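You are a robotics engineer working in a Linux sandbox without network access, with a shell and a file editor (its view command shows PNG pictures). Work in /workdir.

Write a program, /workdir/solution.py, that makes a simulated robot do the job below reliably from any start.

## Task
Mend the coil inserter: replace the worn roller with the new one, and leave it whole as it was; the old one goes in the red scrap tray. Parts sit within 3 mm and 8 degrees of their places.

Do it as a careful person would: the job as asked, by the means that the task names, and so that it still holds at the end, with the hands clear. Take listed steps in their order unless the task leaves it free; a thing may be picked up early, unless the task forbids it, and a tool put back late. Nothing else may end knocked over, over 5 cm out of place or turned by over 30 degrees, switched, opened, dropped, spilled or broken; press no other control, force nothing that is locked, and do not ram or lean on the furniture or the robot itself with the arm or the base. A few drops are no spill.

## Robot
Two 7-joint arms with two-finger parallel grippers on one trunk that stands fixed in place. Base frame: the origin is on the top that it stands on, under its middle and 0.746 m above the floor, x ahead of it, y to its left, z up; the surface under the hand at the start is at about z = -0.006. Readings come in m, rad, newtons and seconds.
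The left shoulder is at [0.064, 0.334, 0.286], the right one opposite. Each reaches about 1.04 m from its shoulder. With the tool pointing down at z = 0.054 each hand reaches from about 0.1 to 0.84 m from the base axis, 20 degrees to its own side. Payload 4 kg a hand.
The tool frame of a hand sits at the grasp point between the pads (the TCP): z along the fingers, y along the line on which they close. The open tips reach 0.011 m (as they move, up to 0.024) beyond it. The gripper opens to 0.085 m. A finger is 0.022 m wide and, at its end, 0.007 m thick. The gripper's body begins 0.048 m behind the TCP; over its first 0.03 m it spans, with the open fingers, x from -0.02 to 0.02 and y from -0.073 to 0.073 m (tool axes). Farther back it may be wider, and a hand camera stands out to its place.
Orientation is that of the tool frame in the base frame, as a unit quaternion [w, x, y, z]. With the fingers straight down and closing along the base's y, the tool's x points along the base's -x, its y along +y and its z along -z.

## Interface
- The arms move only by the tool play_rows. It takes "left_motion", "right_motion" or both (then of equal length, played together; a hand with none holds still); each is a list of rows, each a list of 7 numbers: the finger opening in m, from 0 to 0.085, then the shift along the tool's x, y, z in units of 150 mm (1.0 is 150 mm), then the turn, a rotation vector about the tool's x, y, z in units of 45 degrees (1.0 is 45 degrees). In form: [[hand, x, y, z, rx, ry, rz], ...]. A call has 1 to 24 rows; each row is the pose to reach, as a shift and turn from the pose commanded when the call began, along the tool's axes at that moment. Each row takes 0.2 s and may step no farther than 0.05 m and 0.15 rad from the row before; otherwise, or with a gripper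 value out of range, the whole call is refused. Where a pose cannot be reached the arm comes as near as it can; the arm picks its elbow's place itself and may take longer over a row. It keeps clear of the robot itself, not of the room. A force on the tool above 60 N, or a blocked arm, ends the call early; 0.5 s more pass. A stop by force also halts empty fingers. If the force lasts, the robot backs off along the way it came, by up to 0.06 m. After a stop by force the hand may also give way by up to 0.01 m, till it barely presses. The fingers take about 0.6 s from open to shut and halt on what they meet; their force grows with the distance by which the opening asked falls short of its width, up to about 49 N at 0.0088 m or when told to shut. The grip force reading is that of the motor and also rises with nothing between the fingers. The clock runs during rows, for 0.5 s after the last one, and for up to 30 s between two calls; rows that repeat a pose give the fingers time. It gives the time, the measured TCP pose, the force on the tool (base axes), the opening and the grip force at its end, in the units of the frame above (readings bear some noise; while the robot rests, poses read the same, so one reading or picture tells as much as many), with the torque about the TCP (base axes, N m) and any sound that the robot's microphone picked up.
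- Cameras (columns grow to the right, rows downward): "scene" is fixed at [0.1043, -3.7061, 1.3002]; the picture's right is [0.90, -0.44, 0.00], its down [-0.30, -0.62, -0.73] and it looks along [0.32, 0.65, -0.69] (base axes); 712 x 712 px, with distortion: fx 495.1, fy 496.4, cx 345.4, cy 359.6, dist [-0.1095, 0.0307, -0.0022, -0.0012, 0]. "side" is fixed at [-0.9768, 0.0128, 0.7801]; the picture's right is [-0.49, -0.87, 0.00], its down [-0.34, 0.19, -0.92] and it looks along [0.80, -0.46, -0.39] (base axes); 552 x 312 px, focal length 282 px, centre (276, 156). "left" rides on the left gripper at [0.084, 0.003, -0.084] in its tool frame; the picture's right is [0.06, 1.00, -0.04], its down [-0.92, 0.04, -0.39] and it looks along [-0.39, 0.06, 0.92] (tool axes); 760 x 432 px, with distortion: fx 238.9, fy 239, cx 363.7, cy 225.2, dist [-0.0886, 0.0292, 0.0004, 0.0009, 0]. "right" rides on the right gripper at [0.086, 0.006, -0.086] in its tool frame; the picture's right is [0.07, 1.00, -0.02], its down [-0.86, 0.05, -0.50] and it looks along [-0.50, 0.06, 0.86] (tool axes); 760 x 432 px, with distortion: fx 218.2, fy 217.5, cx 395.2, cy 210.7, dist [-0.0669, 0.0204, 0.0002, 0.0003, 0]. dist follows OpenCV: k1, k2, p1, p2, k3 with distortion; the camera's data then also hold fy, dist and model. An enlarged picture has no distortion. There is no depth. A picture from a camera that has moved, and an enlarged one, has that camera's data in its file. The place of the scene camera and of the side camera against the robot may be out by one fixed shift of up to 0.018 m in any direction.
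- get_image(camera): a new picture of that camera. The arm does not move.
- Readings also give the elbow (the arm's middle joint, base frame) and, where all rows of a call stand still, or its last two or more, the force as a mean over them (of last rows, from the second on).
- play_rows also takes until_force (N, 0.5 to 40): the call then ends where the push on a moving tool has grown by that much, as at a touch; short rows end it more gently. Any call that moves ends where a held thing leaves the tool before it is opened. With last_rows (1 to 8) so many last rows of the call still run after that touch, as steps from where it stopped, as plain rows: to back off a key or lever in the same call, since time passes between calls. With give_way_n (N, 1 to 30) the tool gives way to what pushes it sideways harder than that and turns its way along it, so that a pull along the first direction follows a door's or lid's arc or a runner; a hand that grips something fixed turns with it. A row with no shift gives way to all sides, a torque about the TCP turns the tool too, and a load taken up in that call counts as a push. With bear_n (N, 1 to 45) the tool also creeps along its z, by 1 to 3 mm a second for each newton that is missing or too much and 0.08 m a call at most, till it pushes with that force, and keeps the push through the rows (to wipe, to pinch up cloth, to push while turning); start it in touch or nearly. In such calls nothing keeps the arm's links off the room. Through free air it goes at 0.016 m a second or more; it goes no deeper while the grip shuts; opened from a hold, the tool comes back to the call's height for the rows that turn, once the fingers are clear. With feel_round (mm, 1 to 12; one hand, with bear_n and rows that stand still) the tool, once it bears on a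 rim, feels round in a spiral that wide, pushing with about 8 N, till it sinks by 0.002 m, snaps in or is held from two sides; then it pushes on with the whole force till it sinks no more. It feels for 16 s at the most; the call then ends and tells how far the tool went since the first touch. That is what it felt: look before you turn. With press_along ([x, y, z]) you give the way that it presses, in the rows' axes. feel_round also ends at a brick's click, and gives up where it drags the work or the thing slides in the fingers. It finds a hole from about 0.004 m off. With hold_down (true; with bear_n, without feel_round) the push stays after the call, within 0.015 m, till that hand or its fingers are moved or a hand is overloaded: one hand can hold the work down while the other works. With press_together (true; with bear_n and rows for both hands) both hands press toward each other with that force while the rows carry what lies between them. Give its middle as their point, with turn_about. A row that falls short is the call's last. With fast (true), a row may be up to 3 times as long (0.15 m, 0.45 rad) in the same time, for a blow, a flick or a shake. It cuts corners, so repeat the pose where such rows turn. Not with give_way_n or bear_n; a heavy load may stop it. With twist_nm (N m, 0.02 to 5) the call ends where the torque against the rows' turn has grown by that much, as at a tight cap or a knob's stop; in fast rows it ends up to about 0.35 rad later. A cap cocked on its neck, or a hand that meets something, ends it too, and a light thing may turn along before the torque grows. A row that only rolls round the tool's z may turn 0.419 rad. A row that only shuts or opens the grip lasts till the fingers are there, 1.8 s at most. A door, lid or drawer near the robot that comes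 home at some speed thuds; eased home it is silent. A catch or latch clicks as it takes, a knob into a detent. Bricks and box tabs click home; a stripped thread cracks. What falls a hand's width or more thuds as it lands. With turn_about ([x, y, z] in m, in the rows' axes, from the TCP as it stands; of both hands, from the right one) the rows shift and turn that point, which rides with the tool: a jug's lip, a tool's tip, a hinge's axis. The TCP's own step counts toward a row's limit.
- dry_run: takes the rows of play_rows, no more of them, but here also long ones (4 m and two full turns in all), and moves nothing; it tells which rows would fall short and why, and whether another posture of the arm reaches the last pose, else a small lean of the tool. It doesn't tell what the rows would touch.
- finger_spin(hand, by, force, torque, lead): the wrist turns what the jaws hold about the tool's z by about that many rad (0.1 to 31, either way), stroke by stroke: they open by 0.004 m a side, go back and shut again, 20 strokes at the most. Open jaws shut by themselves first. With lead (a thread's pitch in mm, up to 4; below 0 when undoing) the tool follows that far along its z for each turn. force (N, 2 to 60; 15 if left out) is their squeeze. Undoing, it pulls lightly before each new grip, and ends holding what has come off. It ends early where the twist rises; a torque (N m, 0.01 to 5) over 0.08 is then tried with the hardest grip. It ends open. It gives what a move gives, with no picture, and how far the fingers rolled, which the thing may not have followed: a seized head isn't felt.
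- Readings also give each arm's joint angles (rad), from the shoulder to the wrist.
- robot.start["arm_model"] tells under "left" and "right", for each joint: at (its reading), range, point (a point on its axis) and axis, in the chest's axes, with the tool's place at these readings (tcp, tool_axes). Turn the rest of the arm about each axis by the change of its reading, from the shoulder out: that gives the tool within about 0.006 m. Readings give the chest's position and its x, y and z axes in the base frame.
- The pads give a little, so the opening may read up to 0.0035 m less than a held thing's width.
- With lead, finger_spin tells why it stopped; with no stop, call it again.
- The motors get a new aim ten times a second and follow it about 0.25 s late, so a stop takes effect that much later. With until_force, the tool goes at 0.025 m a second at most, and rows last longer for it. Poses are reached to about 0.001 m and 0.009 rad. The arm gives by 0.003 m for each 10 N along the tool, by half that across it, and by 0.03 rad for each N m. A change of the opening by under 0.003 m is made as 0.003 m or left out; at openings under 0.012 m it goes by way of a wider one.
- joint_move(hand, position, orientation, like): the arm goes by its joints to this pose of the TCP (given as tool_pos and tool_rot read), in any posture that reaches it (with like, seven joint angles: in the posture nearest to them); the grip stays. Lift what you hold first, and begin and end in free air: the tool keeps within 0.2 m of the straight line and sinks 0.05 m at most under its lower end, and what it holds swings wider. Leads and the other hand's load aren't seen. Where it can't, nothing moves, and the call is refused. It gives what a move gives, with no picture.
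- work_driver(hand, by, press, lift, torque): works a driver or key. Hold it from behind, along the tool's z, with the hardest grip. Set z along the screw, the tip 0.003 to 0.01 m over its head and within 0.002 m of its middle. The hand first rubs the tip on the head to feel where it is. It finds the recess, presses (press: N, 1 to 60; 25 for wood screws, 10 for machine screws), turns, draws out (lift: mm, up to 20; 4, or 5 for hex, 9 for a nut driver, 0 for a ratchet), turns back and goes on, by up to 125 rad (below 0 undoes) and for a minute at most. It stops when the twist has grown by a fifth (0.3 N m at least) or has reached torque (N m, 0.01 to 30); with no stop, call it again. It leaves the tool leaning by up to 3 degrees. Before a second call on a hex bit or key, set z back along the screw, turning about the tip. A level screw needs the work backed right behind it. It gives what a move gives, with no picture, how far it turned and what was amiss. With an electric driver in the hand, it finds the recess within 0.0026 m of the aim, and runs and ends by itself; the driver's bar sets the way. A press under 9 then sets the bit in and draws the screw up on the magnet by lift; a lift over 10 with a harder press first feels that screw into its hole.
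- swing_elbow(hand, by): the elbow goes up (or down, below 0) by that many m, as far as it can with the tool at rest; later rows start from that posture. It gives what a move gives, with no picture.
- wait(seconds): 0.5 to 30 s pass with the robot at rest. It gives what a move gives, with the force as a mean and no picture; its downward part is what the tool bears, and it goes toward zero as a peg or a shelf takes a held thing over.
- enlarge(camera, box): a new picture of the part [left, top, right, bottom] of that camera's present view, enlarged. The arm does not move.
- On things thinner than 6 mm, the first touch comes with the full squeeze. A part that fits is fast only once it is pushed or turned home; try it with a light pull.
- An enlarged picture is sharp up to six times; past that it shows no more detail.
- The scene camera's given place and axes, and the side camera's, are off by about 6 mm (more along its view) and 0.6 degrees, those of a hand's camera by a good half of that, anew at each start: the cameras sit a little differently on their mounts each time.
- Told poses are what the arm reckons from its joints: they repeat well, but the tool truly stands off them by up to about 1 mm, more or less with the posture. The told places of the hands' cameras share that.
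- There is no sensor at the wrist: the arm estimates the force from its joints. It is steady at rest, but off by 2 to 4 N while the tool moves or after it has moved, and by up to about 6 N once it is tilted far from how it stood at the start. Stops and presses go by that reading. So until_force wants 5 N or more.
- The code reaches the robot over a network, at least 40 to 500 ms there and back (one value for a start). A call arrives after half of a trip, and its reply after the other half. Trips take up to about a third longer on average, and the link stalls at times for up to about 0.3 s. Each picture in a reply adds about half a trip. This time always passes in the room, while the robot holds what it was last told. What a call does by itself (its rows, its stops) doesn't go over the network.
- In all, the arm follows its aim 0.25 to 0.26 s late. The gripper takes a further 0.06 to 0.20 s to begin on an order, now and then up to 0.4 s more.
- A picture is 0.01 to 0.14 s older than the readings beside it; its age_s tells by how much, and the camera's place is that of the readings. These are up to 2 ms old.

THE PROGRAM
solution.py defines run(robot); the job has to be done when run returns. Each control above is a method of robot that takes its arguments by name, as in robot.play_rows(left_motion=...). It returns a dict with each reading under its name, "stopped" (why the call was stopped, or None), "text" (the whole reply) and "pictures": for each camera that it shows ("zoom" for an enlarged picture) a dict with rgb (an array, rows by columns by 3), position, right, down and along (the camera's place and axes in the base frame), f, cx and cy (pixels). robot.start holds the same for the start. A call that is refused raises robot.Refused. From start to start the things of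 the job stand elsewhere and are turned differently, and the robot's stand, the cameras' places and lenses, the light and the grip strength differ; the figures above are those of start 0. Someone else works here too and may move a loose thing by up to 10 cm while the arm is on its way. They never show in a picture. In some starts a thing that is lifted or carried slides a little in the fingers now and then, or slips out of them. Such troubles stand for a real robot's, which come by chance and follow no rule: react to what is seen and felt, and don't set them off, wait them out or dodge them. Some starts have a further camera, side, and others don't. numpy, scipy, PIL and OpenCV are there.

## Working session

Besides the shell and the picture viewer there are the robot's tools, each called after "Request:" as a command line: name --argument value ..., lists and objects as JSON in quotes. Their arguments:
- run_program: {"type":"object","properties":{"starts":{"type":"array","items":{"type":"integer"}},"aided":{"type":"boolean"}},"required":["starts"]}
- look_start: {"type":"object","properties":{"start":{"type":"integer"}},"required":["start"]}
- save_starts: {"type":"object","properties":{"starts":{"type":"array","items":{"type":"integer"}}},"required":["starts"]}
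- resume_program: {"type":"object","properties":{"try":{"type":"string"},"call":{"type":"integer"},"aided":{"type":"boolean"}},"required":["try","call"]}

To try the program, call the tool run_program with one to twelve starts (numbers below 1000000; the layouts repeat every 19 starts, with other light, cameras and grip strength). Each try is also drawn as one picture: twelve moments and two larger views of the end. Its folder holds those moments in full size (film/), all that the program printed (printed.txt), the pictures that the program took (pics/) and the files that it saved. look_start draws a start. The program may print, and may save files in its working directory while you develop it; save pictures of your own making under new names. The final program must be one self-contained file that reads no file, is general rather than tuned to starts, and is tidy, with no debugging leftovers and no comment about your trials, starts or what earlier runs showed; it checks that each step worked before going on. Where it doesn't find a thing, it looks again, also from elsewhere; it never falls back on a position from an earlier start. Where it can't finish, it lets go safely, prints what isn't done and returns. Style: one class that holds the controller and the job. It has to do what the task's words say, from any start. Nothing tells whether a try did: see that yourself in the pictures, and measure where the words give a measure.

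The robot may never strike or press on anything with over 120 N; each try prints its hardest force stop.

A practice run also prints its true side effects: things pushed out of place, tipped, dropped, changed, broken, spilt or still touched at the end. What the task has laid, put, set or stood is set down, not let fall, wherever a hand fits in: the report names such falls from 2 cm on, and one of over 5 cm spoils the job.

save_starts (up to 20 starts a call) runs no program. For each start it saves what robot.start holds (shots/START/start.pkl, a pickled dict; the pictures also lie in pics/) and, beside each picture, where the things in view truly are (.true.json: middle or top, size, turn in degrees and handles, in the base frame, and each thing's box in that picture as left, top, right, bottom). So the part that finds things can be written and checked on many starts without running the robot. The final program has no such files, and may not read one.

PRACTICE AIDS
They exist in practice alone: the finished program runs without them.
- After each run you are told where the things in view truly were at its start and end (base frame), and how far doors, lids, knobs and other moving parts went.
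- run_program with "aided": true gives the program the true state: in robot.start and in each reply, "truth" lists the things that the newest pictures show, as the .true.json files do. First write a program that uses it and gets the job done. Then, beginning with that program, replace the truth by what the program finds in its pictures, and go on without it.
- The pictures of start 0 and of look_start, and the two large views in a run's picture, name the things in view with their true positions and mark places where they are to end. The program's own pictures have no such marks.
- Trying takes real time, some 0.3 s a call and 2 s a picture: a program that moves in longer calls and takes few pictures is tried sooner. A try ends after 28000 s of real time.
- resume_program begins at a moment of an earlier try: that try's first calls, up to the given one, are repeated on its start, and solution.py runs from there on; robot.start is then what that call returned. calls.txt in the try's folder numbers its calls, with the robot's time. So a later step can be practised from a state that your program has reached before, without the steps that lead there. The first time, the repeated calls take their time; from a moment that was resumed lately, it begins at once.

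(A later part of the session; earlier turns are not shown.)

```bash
            solids = [apply(found.pose, solid * found.size) for solid, _ in shape]
            for along in (0.06, -0.06):
                place = apply(found.pose, (along, 0, 0.12))
                self.travel(hand_pose(place, heading(found.pose) - np.pi / 2))
                views.append(self.look(solids))
            found = fit(views, shape, found.pose, found.size,
                        (0.012, 0.008, 0.01), (0, 0, 0.03), [(0.03,) * 3])
            if found.support > GOOD_FIT:
                self.machine, self.scale = found.pose, found.size[0]
                self.bench = found.pose[2, 3] - AXLE_HEIGHT * self.scale
                for part in (*self.clips, self.worn, self.new):
                    part.size = found.size
                return
        raise LookupError("the coil inserter is nowhere to be seen")

    def sight_machine(self):
        """Measure the inserter again as this hand sees it from here, so that its errors cancel."""
        shape = self.machine_shape()
        view = self.look([apply(self.machine, solid * self.scale) for solid, _ in shape])
        found = fit([view], shape, self.machine, np.full(3, self.scale),
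                    (0.004, 0.004, 0.004), (0, 0, 0.02))
        if found.support > GOOD_FIT and found.visible > 0.25:
            self.machine = found.pose

    def match(self, part, view, pose, play):
        """Fit a loose part that lies within play of the pose."""
        if part is self.tray:
            known = part.pose is not None
            return fit([view], TRAY, pose, part.size, (2 * play, play, 0), (0, 0, 10 * play),
                       () if known else [(0.12, 0, 0), (0, 0.12, 0)])
        if part.shape is CLIP:
            return fit([view], CLIP, pose, part.size, (play, play, 0.001), (0, 0, 40 * play),
                       axes=np.eye(3))
        return fit([view], part.shape, pose, part.size, (1.5 * play, play, 0.008),
                   (0, 0.03, 10 * play))

    def recognise(self, part, view, centre, radius):
        """The best match for a loose part on the bench around centre, or None."""
        floor, fits = self.bench, []
        height = self.resting(part, frame(), floor)[2, 3]
        for spot, score in scan(view, (*centre[:2], height), radius, part.tint,
                                bar_score(*part.footprint), 3):
            if score < 0.08:
                break
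            if part.shape is CLIP:
                if any(distance(spot, clip.pose) < 0.02 for clip in self.clips
                       if clip is not part and not clip.seated):
                    continue
                close = self.look(self.solids(part, spot), 0.025)
                fits += [self.match(part, close, self.resting(part, pose, floor), 0.01)
                         for pose in (spot @ frame(turn=(0, 0, yaw)) @ rest for rest in CLIP_RESTS
                                      for yaw in np.arange(8) * np.pi / 4)]
            else:
                fits.append(self.match(part, view, spot, 0.012))
            best = max(fits, key=lambda one: one.support * (one.visible > 0.6))
            if best.support > GOOD_FIT and best.visible > 0.6:
                return best
        return None

    def locate(self, part):
        """Find a loose part: where it was last seen first, then from elsewhere."""
        places = [(apply(self.machine, (x, y, 0)), SURVEY_HEIGHT) for x, y in
                  ((0, -0.08), (0.22, -0.05), (-0.22, -0.08), (0, -0.2), (-0.4, -0.05),
                   (0.35, 0), (-0.2, 0.05), (-0.2, -0.2))]
        if part.pose is not None:
            places[:0] = [(part.pose[:3, 3], height) for height in (CARRY_HEIGHT, SURVEY_HEIGHT)]
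        sightings = []
        for point, height in places:
            try:
                view = self.look_over(point, height)
            except RuntimeError:
                continue
            found = self.recognise(part, view, point, 0.1 + height)
            if found is None:
                continue
            # A drawing on a leaflet seems to lie behind it, and somewhere else from each side.
            if (apply(inv(self.machine), found.pose[:3, 3])[1] < LEAFLET_LINE
                    or any(distance(found.pose, pose) < 0.012 for pose in sightings)):
                part.pose, part.size, part.astray = found.pose, found.size, False
                return
            sightings.append(found.pose)
        raise LookupError(f"the {part.name} is nowhere to be seen")

    def sight(self, part, play=0.008):
        """Measure a loose part from close by; it has to be where it was last seen."""
        found = self.match(part, self.look(self.solids(part, part.pose)), part.pose, play)
        if found.support < GOOD_FIT:
            part.astray = True
            raise RuntimeError(f"the {part.name} is not where it was")
        part.pose = found.pose

    def sight_load(self):
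        """Measure how the held part lies between the fingers."""
        part, tool = self.load, self.tool()
        view = self.look(self.solids(part, tool @ self.in_hand), 0.02)
        view.covers = view.covers[:1]
        found = fit([view], part.shape, tool @ self.in_hand, part.size, (0.012, 0.001, 0.01),
                    (0, 0.25, 0), axes=tool[:3, :3])
        if found.support < 0.45:
            raise RuntimeError(f"the {part.name} can't be made out between the fingers")
        self.in_hand = inv(tool) @ found.pose

    def free_spots(self):
        """Bare places on the bench in front of the inserter, the nearest roomy ones first."""
        centre = apply(self.machine, (0, -0.12, -AXLE_HEIGHT * self.scale))
        image, valid, grid = plan_view(self.look(), centre, 0.3)
        shade = np.log(image)
        colour = shade - shade.mean(axis=2, keepdims=True)
        level = self.ground(grid.reshape(-1, 3)).reshape(valid.shape) <= self.bench
        bare = valid & level
        if not bare.any():
            return []
        bare &= norm(colour - np.median(colour[bare], axis=0), axis=2) < 0.13
        bare &= cv2.morphologyEx(shade.mean(axis=2), cv2.MORPH_GRADIENT, np.ones((3, 3))) < 0.25
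        room = cv2.distanceTransform(np.pad(bare, 1).astype(np.uint8), cv2.DIST_L2, 5)
        room, grid = room[1:-1:5, 1:-1:5] * PLAN_STEP, grid[::5, ::5]
        merit = np.minimum(room, 0.065) - 0.1 * norm(grid - self.tool()[:3, 3], axis=2)
        roomy = room > 0.04
        return grid[roomy][np.argsort(-merit[roomy])]

    # ------------------------------------------------------------------------ handling

    def grip_width(self, part):
        across = part.shape is not CLIP or abs(part.pose[2, 1]) < 0.3
        return self.scale * (2 * ROLLER_RADIUS if across else 0.016)

    def grasps(self, part):
        """Tool poses that take the part by two opposite sides."""
        width = self.grip_width(part)
        if part.shape is CLIP:
            line = part.pose[:3, 1 if width > 0.025 else 0]
            depth, rolls, pitches = 0.0045, (0,), np.radians(range(-60, 61, 15))
        else:
            line = np.cross((0, 0, 1), part.pose[:3, 0])
            depth, pitches = 0.008, np.radians(range(-24, 25, 8))
            rolls = (0,) if part.seated else np.radians((-12, 0, 12))
        pads = np.concatenate([solid for solid, _ in pad_shape(width + 0.016)])
        yaw = np.arctan2(-line[0], line[1])
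        for flip, roll, pitch in itertools.product((0, np.pi), rolls, pitches):
            pose = hand_pose(part.pose[:3, 3], yaw + flip, roll, pitch)
            pose = pose @ frame((0, 0, depth - fingertip(width)))
            yield raised(pose, max(0, self.bench + 0.002 - apply(pose, pads)[:, 2].min()))

    def plan_grasp(self, part, goals):
        """The arm and the grasp with which the part is easiest to bring to one of the goals."""
        options = sorted(((self.strain(arm, grasp), arm, grasp) for arm in self.arms
                          for grasp in self.grasps(part)), key=lambda option: option[0])
        least, best = np.inf, None
        for cost, arm, grasp in options:
            if cost >= least:
                break
            onward = [self.strain(arm, goal @ inv(part.pose) @ grasp) for goal in goals]
            cost += min(min(onward, default=0), 5)
            if cost < least:
                least, best = cost, (arm, grasp)
        if best is None:
            raise LookupError(f"the {part.name} is out of reach")
        return best

    def take(self, part, goals=()):
        """Pick the part up and lift it clear, unless it is in the hand already."""
        if self.load is part:
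            return
        if part.seated:
            part.pose = self.seat(part)
        elif part.astray:
            self.locate(part)
        arm, grasp = self.plan_grasp(part, goals)
        in_hand, width = inv(grasp) @ part.pose, self.grip_width(part)
        self.switch_to(arm)
        arm.opening = width + 0.016
        self.travel(raised(grasp, 0.08))
        if part.seated:
            self.sight_machine()
            part.pose = self.seat(part)
        else:
            self.sight(part)
        grasp = part.pose @ inv(in_hand)
        self.travel(raised(grasp, 0.035))
        if self.lower(grasp, 0) > 0.003:
            self.dead_ends.append((arm, grasp))
            raise RuntimeError(f"something is in the way of the {part.name}")
        self.fingers(0)
        if not -0.0045 < self.reading("gripper_width") - width < 0.003:
            self.fingers(width + 0.016)
            raise RuntimeError(f"the fingers missed the {part.name}")
        self.load, self.in_hand = part, inv(self.tool()) @ part.pose
        self.rise(0.024, 0.003)
        part.seated = False
        self.rise(0.03)

    def release(self):
        """Open the fingers a little and lift them off the part."""
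        part, self.load = self.load, None
        part.pose = self.tool() @ self.in_hand
        self.fingers(self.reading("gripper_width") + 0.01)
        self.rise(0.03, 0.01)
        self.arm.opening = 0.06
        self.rise(0.05)

    def carry(self, goals, height):
        """Bring the held part above the goal that is easiest to reach; returns its number."""
        poses = [goal @ inv(self.in_hand) for goal in goals]
        _, pose = self.easiest(poses)
        self.travel(raised(pose, height))
        return next(k for k, other in enumerate(poses) if other is pose)

    def put_down(self, goal):
        """Lower the held part till it rests at the goal, and let go."""
        self.sight_load()
        pose = goal @ inv(self.in_hand)
        self.travel(raised(pose, 0.04))
        if abs(self.lower(pose, 0.007)) > 0.005:
            raise RuntimeError(f"the {self.load.name} doesn't come to rest where it should")
        self.release()

    def set_aside(self, rest=frame()):
        """Set the held part down on a bare piece of bench, turned as rest has it."""
        part = self.load
        self.sight_load()
        for along in (None, 0, -0.15, 0.15):
            if along is not None:
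                self.look_over(apply(self.machine, (along, -0.04, 0)), 0.25)
            for spot in self.free_spots()[:60:3]:
                goals = [self.resting(part, frame(spot, (0, 0, yaw)) @ rest, self.bench)
                         for yaw in heading(self.machine) + np.arange(8) * np.pi / 4]
                if min(self.strain(self.arm, goal @ inv(self.in_hand)) for goal in goals) < 1.3:
                    self.put_down(goals[self.carry(goals, 0.06)])
                    return
        raise RuntimeError(f"there is no room to set the {part.name} down")

    def insert(self, height):
        """Lower the held part into its seat, lining both up from just above it."""
        part, flips = self.load, (frame(), HALF_TURN)
        flip = flips[self.carry([self.seat(part) @ flip for flip in flips], 0.07)]
        self.sight_load()
        self.sight_machine()
        self.travel(raised(self.seat(part) @ flip @ inv(self.in_hand), height))
        self.sight_load()
        pose = self.seat(part) @ flip @ inv(self.in_hand)
        self.travel(raised(pose, height))
        if self.lower(pose, 0.005) > 0.003:
            raise RuntimeError(f"the {part.name} doesn't go into its seat")

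    def press_home(self):
        """Push down harder and harder till the clip snaps in; tells whether it did."""
        while not self.snapped() and self.reading("wrist_force")[2] < HARDEST_PUSH:
            if self.arm.aim[2, 3] < self.tool()[2, 3] - 0.02:
                break
            self.rise(-0.0025)
        self.rise(self.tool()[2, 3] - 0.001 - self.arm.aim[2, 3], 0.003)
        return self.snapped()

    def snapped(self):
        heard = " ".join(self.sounds)
        return max(heard.rfind("snap"), heard.rfind("click")) > heard.rfind("pop")

    def check_seated(self, part):
        """Look at a part that was let go in its seat."""
        part.pose = self.seat(part)
        self.sight(part, 0.005)
        if norm((part.pose - self.seat(part))[:2, 3]) > 0.003:
            raise RuntimeError(f"the {part.name} sits off its place")
        part.seated = True

    # ------------------------------------------------------------------------ steps

    def get_ready(self):
        for self.arm in self.arms:
            self.stand_by()
            self.calibrate_camera()
        self.find_machine()
        self.arm = self.arms[0]
        self.switch_to(self.arms[1])
        self.locate(self.new)

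    def pull_clip(self, clip):
        if clip.seated or self.load:
            self.take(clip)
            self.set_aside()

    def tray_goals(self):
        middle = self.resting(self.worn, self.tray.pose, self.bench + TRAY_FLOOR)
        return [middle @ flip @ frame(turn=(roll, 0, 0))
                for flip in (frame(), HALF_TURN) for roll in np.radians((0, -12, 12))]

    def scrap_worn_roller(self):
        if self.tray.astray:
            self.locate(self.tray)
        self.take(self.worn, self.tray_goals())
        choice = self.carry(self.tray_goals(), 0.1)
        self.sight(self.tray)
        self.put_down(self.tray_goals()[choice])
        self.sight(self.tray)
        self.sight(self.worn)

    def fit_new_roller(self):
        self.take(self.new, [self.machine, self.machine @ HALF_TURN])
        self.insert(0.03)
        self.release()
        self.check_seated(self.new)

    def refit_clip(self, clip):
        self.take(clip, [self.seat(clip), self.seat(clip) @ HALF_TURN])
        self.sounds.clear()
        self.insert(0.018)
        if not self.press_home():
            raise RuntimeError("the clip doesn't snap in")
        self.release()
        self.check_seated(clip)

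    def persist(self, step, *parts):
        for _ in range(TRIES):
            try:
                return step(*parts)
            except (RuntimeError, self.robot.Refused) as setback:
                print(f"Trying again: {setback}")
                self.rise(max(0, self.bench + CARRY_HEIGHT - self.arm.aim[2, 3]), 0.01)
        raise LookupError("it went wrong too often")

    def run(self):
        steps = [("find the inserter and the new roller", self.get_ready),
                 ("pull the first clip", self.pull_clip, self.clips[0]),
                 ("pull the second clip", self.pull_clip, self.clips[1]),
                 ("lay the worn roller in the scrap tray", self.scrap_worn_roller),
                 ("fit the new roller", self.fit_new_roller),
                 ("refit the first clip", self.refit_clip, self.clips[0]),
                 ("refit the second clip", self.refit_clip, self.clips[1]),
                 ("draw the hands back", self.stand_by)]
        for number, (_, *step) in enumerate(steps):
            try:
                self.persist(*step)
            except LookupError as reason:
                print(f"Stopped: {reason}. Not done:", "; ".join(s[0] for s in steps[number:]))
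                return
        print("The new roller is in, both clips are home and the worn roller is in the tray.")


def run(robot):
    RollerChange(robot).run()
E
cat > dev/wrap.py <<'E'


# ---- development logging only
import builtins as _b, pickle as _pk, sys as _sys, time as _time, traceback as _tb
np.set_printoptions(precision=4, suppress=True, linewidth=220)
_LOG = open('log.txt', 'w')
_G = SimpleNamespace(n=0, calls=0, truth=None, job=None, seen={}, fits=0)
def _log(*a): _b.print(*a, file=_LOG, flush=True)
def print(*a):
    _log('PRINT', *a); _b.print(*[str(x)[:110] for x in a])
def _stack():
    f = _sys._getframe(2); s = []
    while f:
        if f.f_code.co_name in RollerChange.__dict__ and f.f_code.co_name not in ('run', 'persist', 'drive'): s.append(f.f_code.co_name)
        f = f.f_back
    return '/'.join(s[::-1])
class _Proxy:
    def __init__(s, r): s._r = r; s.start = r.start; s.Refused = r.Refused
    def __getattr__(s, name):
        fn = getattr(s._r, name)
        def call(**kw):
            r = fn(**kw)
            if name != 'dry_run': _G.calls += 1
            if name in ('get_image', 'enlarge'):
                _G.n += 1; _G.truth = r.get('truth')
                for t in _G.truth or []:
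                    if t['name'] in ('new roller', 'worn roller', 'bearing clip', 'red scrap tray'):
                        k = (tuple(np.round(np.array(t['centre']) / .004)), round(t['yaw'] / 4))
                        L = _G.seen.setdefault(t['name'], [])
                        if not any(norm(np.subtract(t['centre'], c)) < .003 for c in L[-3:]):
                            L.append(t['centre']); _log('      TRUTH', t['name'], t['centre'], t['yaw'], t['tilt'])
            elif 'time' in r:
                h = _G.job.arm.name
                ex = {k: v for k, v in r.items() if not k.startswith(('left_', 'right_', 'chest', 'left joints', 'right joints', 'stopped ')) and k not in ('text', 'time', 'truth', 'pictures') and v}
                if 'as was asked' in (ex.get('stopped') or ''): ex['stopped'] = 'TOUCH'
                q = r[h + '_joint angles']
                T = frame(r[h + '_tool_pos'], Rotation.from_quat(np.roll(r[h + '_tool_rot'], -1)).as_rotvec())
                _log(_G.calls, '%.0fs' % r['time'], _stack(), '' if name == 'play_rows' else name, h[0], r[h + '_tool_pos'], np.degrees(hand_angles(T)).round().astype(int), 'F', np.round(r[h + '_wrist_force']).astype(int), 'w', r[h + '_gripper_width'], 'j3,7 %.1f %.1f' % (q[2], q[6]), ex or '')
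            return r
        return call
_fit = fit
def fit(views, shape, pose, size, shift, turn, *a, **k):
    t0 = _time.time(); r = _fit(views, shape, pose, size, shift, turn, *a, **k); job = _G.job
    name = 'bearing clip' if shape is CLIP or len(shape) == 1 and shape[0][0] is CAP else 'red scrap tray' if shape is TRAY else 'new roller' if shape is job.new.shape else 'worn roller' if shape is job.worn.shape else 'machine' if len(shape) > 10 else 'pads'
    err = ''
    c = [np.array(t['centre']) for t in (_G.truth or []) if t['name'] == name] if name != 'machine' else _G.mach
    if c:
        p = apply(r.pose, (0, 0, -.006 * job.scale if name == 'bearing clip' else 0))
        err = 'ERR %s' % (min((p - x for x in c), key=norm) * 1e3).round(1)
    _G.fits += 1
    _log('    fit', _G.fits, 'pic', _G.n, _stack().split('/')[-1], name, 'sup %.2f vis %.2f' % (r.support, r.visible), r.pose[:3, 3], 'moved', ((r.pose - pose)[:3, 3] * 1e3).round(1), '%.1fdeg' % np.degrees(angle(r.pose, pose)), 'size %.3f %.3f' % tuple(r.size[:2]) if (r.size != size).any() else '', err)
    _G.rec.append(dict(n=_G.fits, name=name, where=_stack(), views=[{**{x: y for x, y in vars(v).items() if x not in ('image', 'dx', 'dy')}} for v in views], shape=shape, pose=pose, size=size, args=(shift, turn, *a), kw=k, res=vars(r), truth=_G.truth))
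    return r
_mv = RollerChange.make_view
def _make_view(self, picture, *a, **k):
    v = _mv(self, picture, *a, **k)
    if not any(picture is p for p in self.robot.start['pictures'].values()):
        v.n = _G.n; cv2.imwrite('p%03d.jpg' % _G.n, np.asarray(picture['rgb'])[..., ::-1], [cv2.IMWRITE_JPEG_QUALITY, 97, cv2.IMWRITE_JPEG_SAMPLING_FACTOR, cv2.IMWRITE_JPEG_SAMPLING_FACTOR_444])
        _G.views[_G.n] = dict(view={x: y for x, y in vars(v).items() if x not in ('image', 'dx', 'dy')}, truth=_G.truth, where=_stack(), tool=self.tool(), machine=self.machine, scale=self.scale, bench=self.bench)
    return v
RollerChange.make_view = _make_view
def run(robot):
    _G.rec = []; _G.views = {}
    _G.mach = [np.array(t['centre']) for t in robot.start.get('truth') or [] if t['name'] == 'worn roller']
    _G.job = RollerChange(_Proxy(robot))
    try: _hook(_G.job) if '_hook' in globals() else _G.job.run()
    except Exception: _log(_tb.format_exc()); raise
    finally:
        _pk.dump((_G.rec, _G.views), open('rec.pkl', 'wb')); _log('cpu', _time.process_time())
E
cat > dev/ov.py <<'E'
import sys,pickle; sys.path.insert(0,'/workdir/dev')
from main import *
def getview(R,d):
    v=SimpleNamespace(**d); im=cv2.imread(f'{R}/p%03d.jpg'%v.n)[...,::-1]; v.raw=im.copy()
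    v.image=cv2.GaussianBlur(im.astype(np.float32),(0,0),.9); v.dx=cv2.Sobel(v.image,-1,1,0)/8; v.dy=cv2.Sobel(v.image,-1,0,1)/8; return v
def overlay(v,shape,pose,size,im=None,col=(0,255,0)):
    im=(255*(v.raw/255.)**.7).astype(np.uint8) if im is None else im
    S=[apply(pose,s*size) for s,_ in shape]; m,_=outline(v,S)
    for p in project(v,mark_points(m,np.concatenate(S))): cv2.circle(im,tuple(int(round(x)) for x in p),1,col,-1)
    return im
def sheet(ims,cols=2,W=760,out='/workdir/pics/v1.png'):
    L=[cv2.resize(i,(W,W*432//760),interpolation=cv2.INTER_AREA) for i in ims]; L+=[L[0]*0]*(-len(L)%cols)
    cv2.imwrite(out,np.vstack([np.hstack(L[k:k+cols]) for k in range(0,len(L),cols)])[...,::-1])
if __name__=='__main__':
    ims=[]
    for a in sys.argv[2:]:
        if '/' in a: R=a; rec,views=pickle.load(open(R+'/rec.pkl','rb')); continue
        if a[0]=='p':
            v=getview(R,views[int(a[1:])]['view']); im=(255*(v.raw/255.)**.7).astype(np.uint8); t=a
        else:
            r=rec[int(a)-1]; v=getview(R,r['views'][-1]); im=overlay(v,r['shape'],r['res']['pose'],r['res']['size']); t='%s %s %.2f'%(a,r['name'],r['res']['support'])
        cv2.putText(im,R.split('_')[-1]+' '+t,(5,22),0,.75,(255,255,0),2); ims.append(im)
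    c=int(sys.argv[1]); sheet(ims,c,min(760,1500//c))
E
cat dev/main.py dev/wrap.py > solution.py; df -h /workdir | tail -1; du -sh runs
```

```text
/dev/vda        252G  1.9G   80G   3% /
283M	runs
```

Request:
run_program --starts '[1]' --aided true

```text
start 1: the program ran to its end; ended at 259 s after 141 calls; force stops 0; side effects: roller worn is still touched; picture: runs/007_start1/film.png
truly, at the start (base frame, m): new roller middle [0.319, 0.153, 0.013], turned 16.0 degrees; bearing clip middle [0.343, -0.039, 0.081], turned -95.0 degrees; bearing clip middle [0.329, -0.208, 0.081], turned -95.0 degrees; worn roller middle [0.336, -0.124, 0.061], turned -95.0 degrees; scrap tray top [0.267, -0.337, -0.001], turned -117.0 degrees; red scrap tray middle [0.267, -0.337, 0.008], turned -117.0 degrees; roller leaflet middle [0.583, -0.225, 0.118], turned -94.0 degrees; green binding disc middle [0.395, 0.248, 0.015], turned -5.0 degrees; red binding disc middle [0.355, 0.251, 0.015], turned -5.0 degrees
truly, at the end (base frame, m): new roller middle [0.319, 0.153, 0.013], turned 16.0 degrees; bearing clip middle [0.227, -0.046, 0.009], turned -95.0 degrees; bearing clip middle [0.225, -0.135, 0.009], turned 131.0 degrees; worn roller middle [0.279, -0.348, 0.145], turned -26.0 degrees; scrap tray top [0.267, -0.339, -0.001], turned -117.0 degrees; red scrap tray middle [0.267, -0.339, 0.008], turned -117.0 degrees; roller leaflet middle [0.583, -0.225, 0.118], turned -94.0 degrees; banded greyboard pack middle [0.528, -0.635, 0.021], turned -115.0 degrees; banded greyboard pack middle [0.529, -0.632, 0.003], turned -111.0 degrees
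Trying again: the scrap tray is not where it was
Trying again: the scrap tray is not where it was
Trying again: the scrap tray is not where it was
Trying again: the scrap tray is not where it was
Trying again: the scrap tray is not where it was
Trying again: the scrap tray is not where it was
Trying again: the scrap tray is not where it was
Trying again: the scrap tray is not where it was
Stopped: it went wrong too often. Not done: lay the worn roller in the scrap tray; fit the new roller; refit the first clip; refit the second clip; draw t
```

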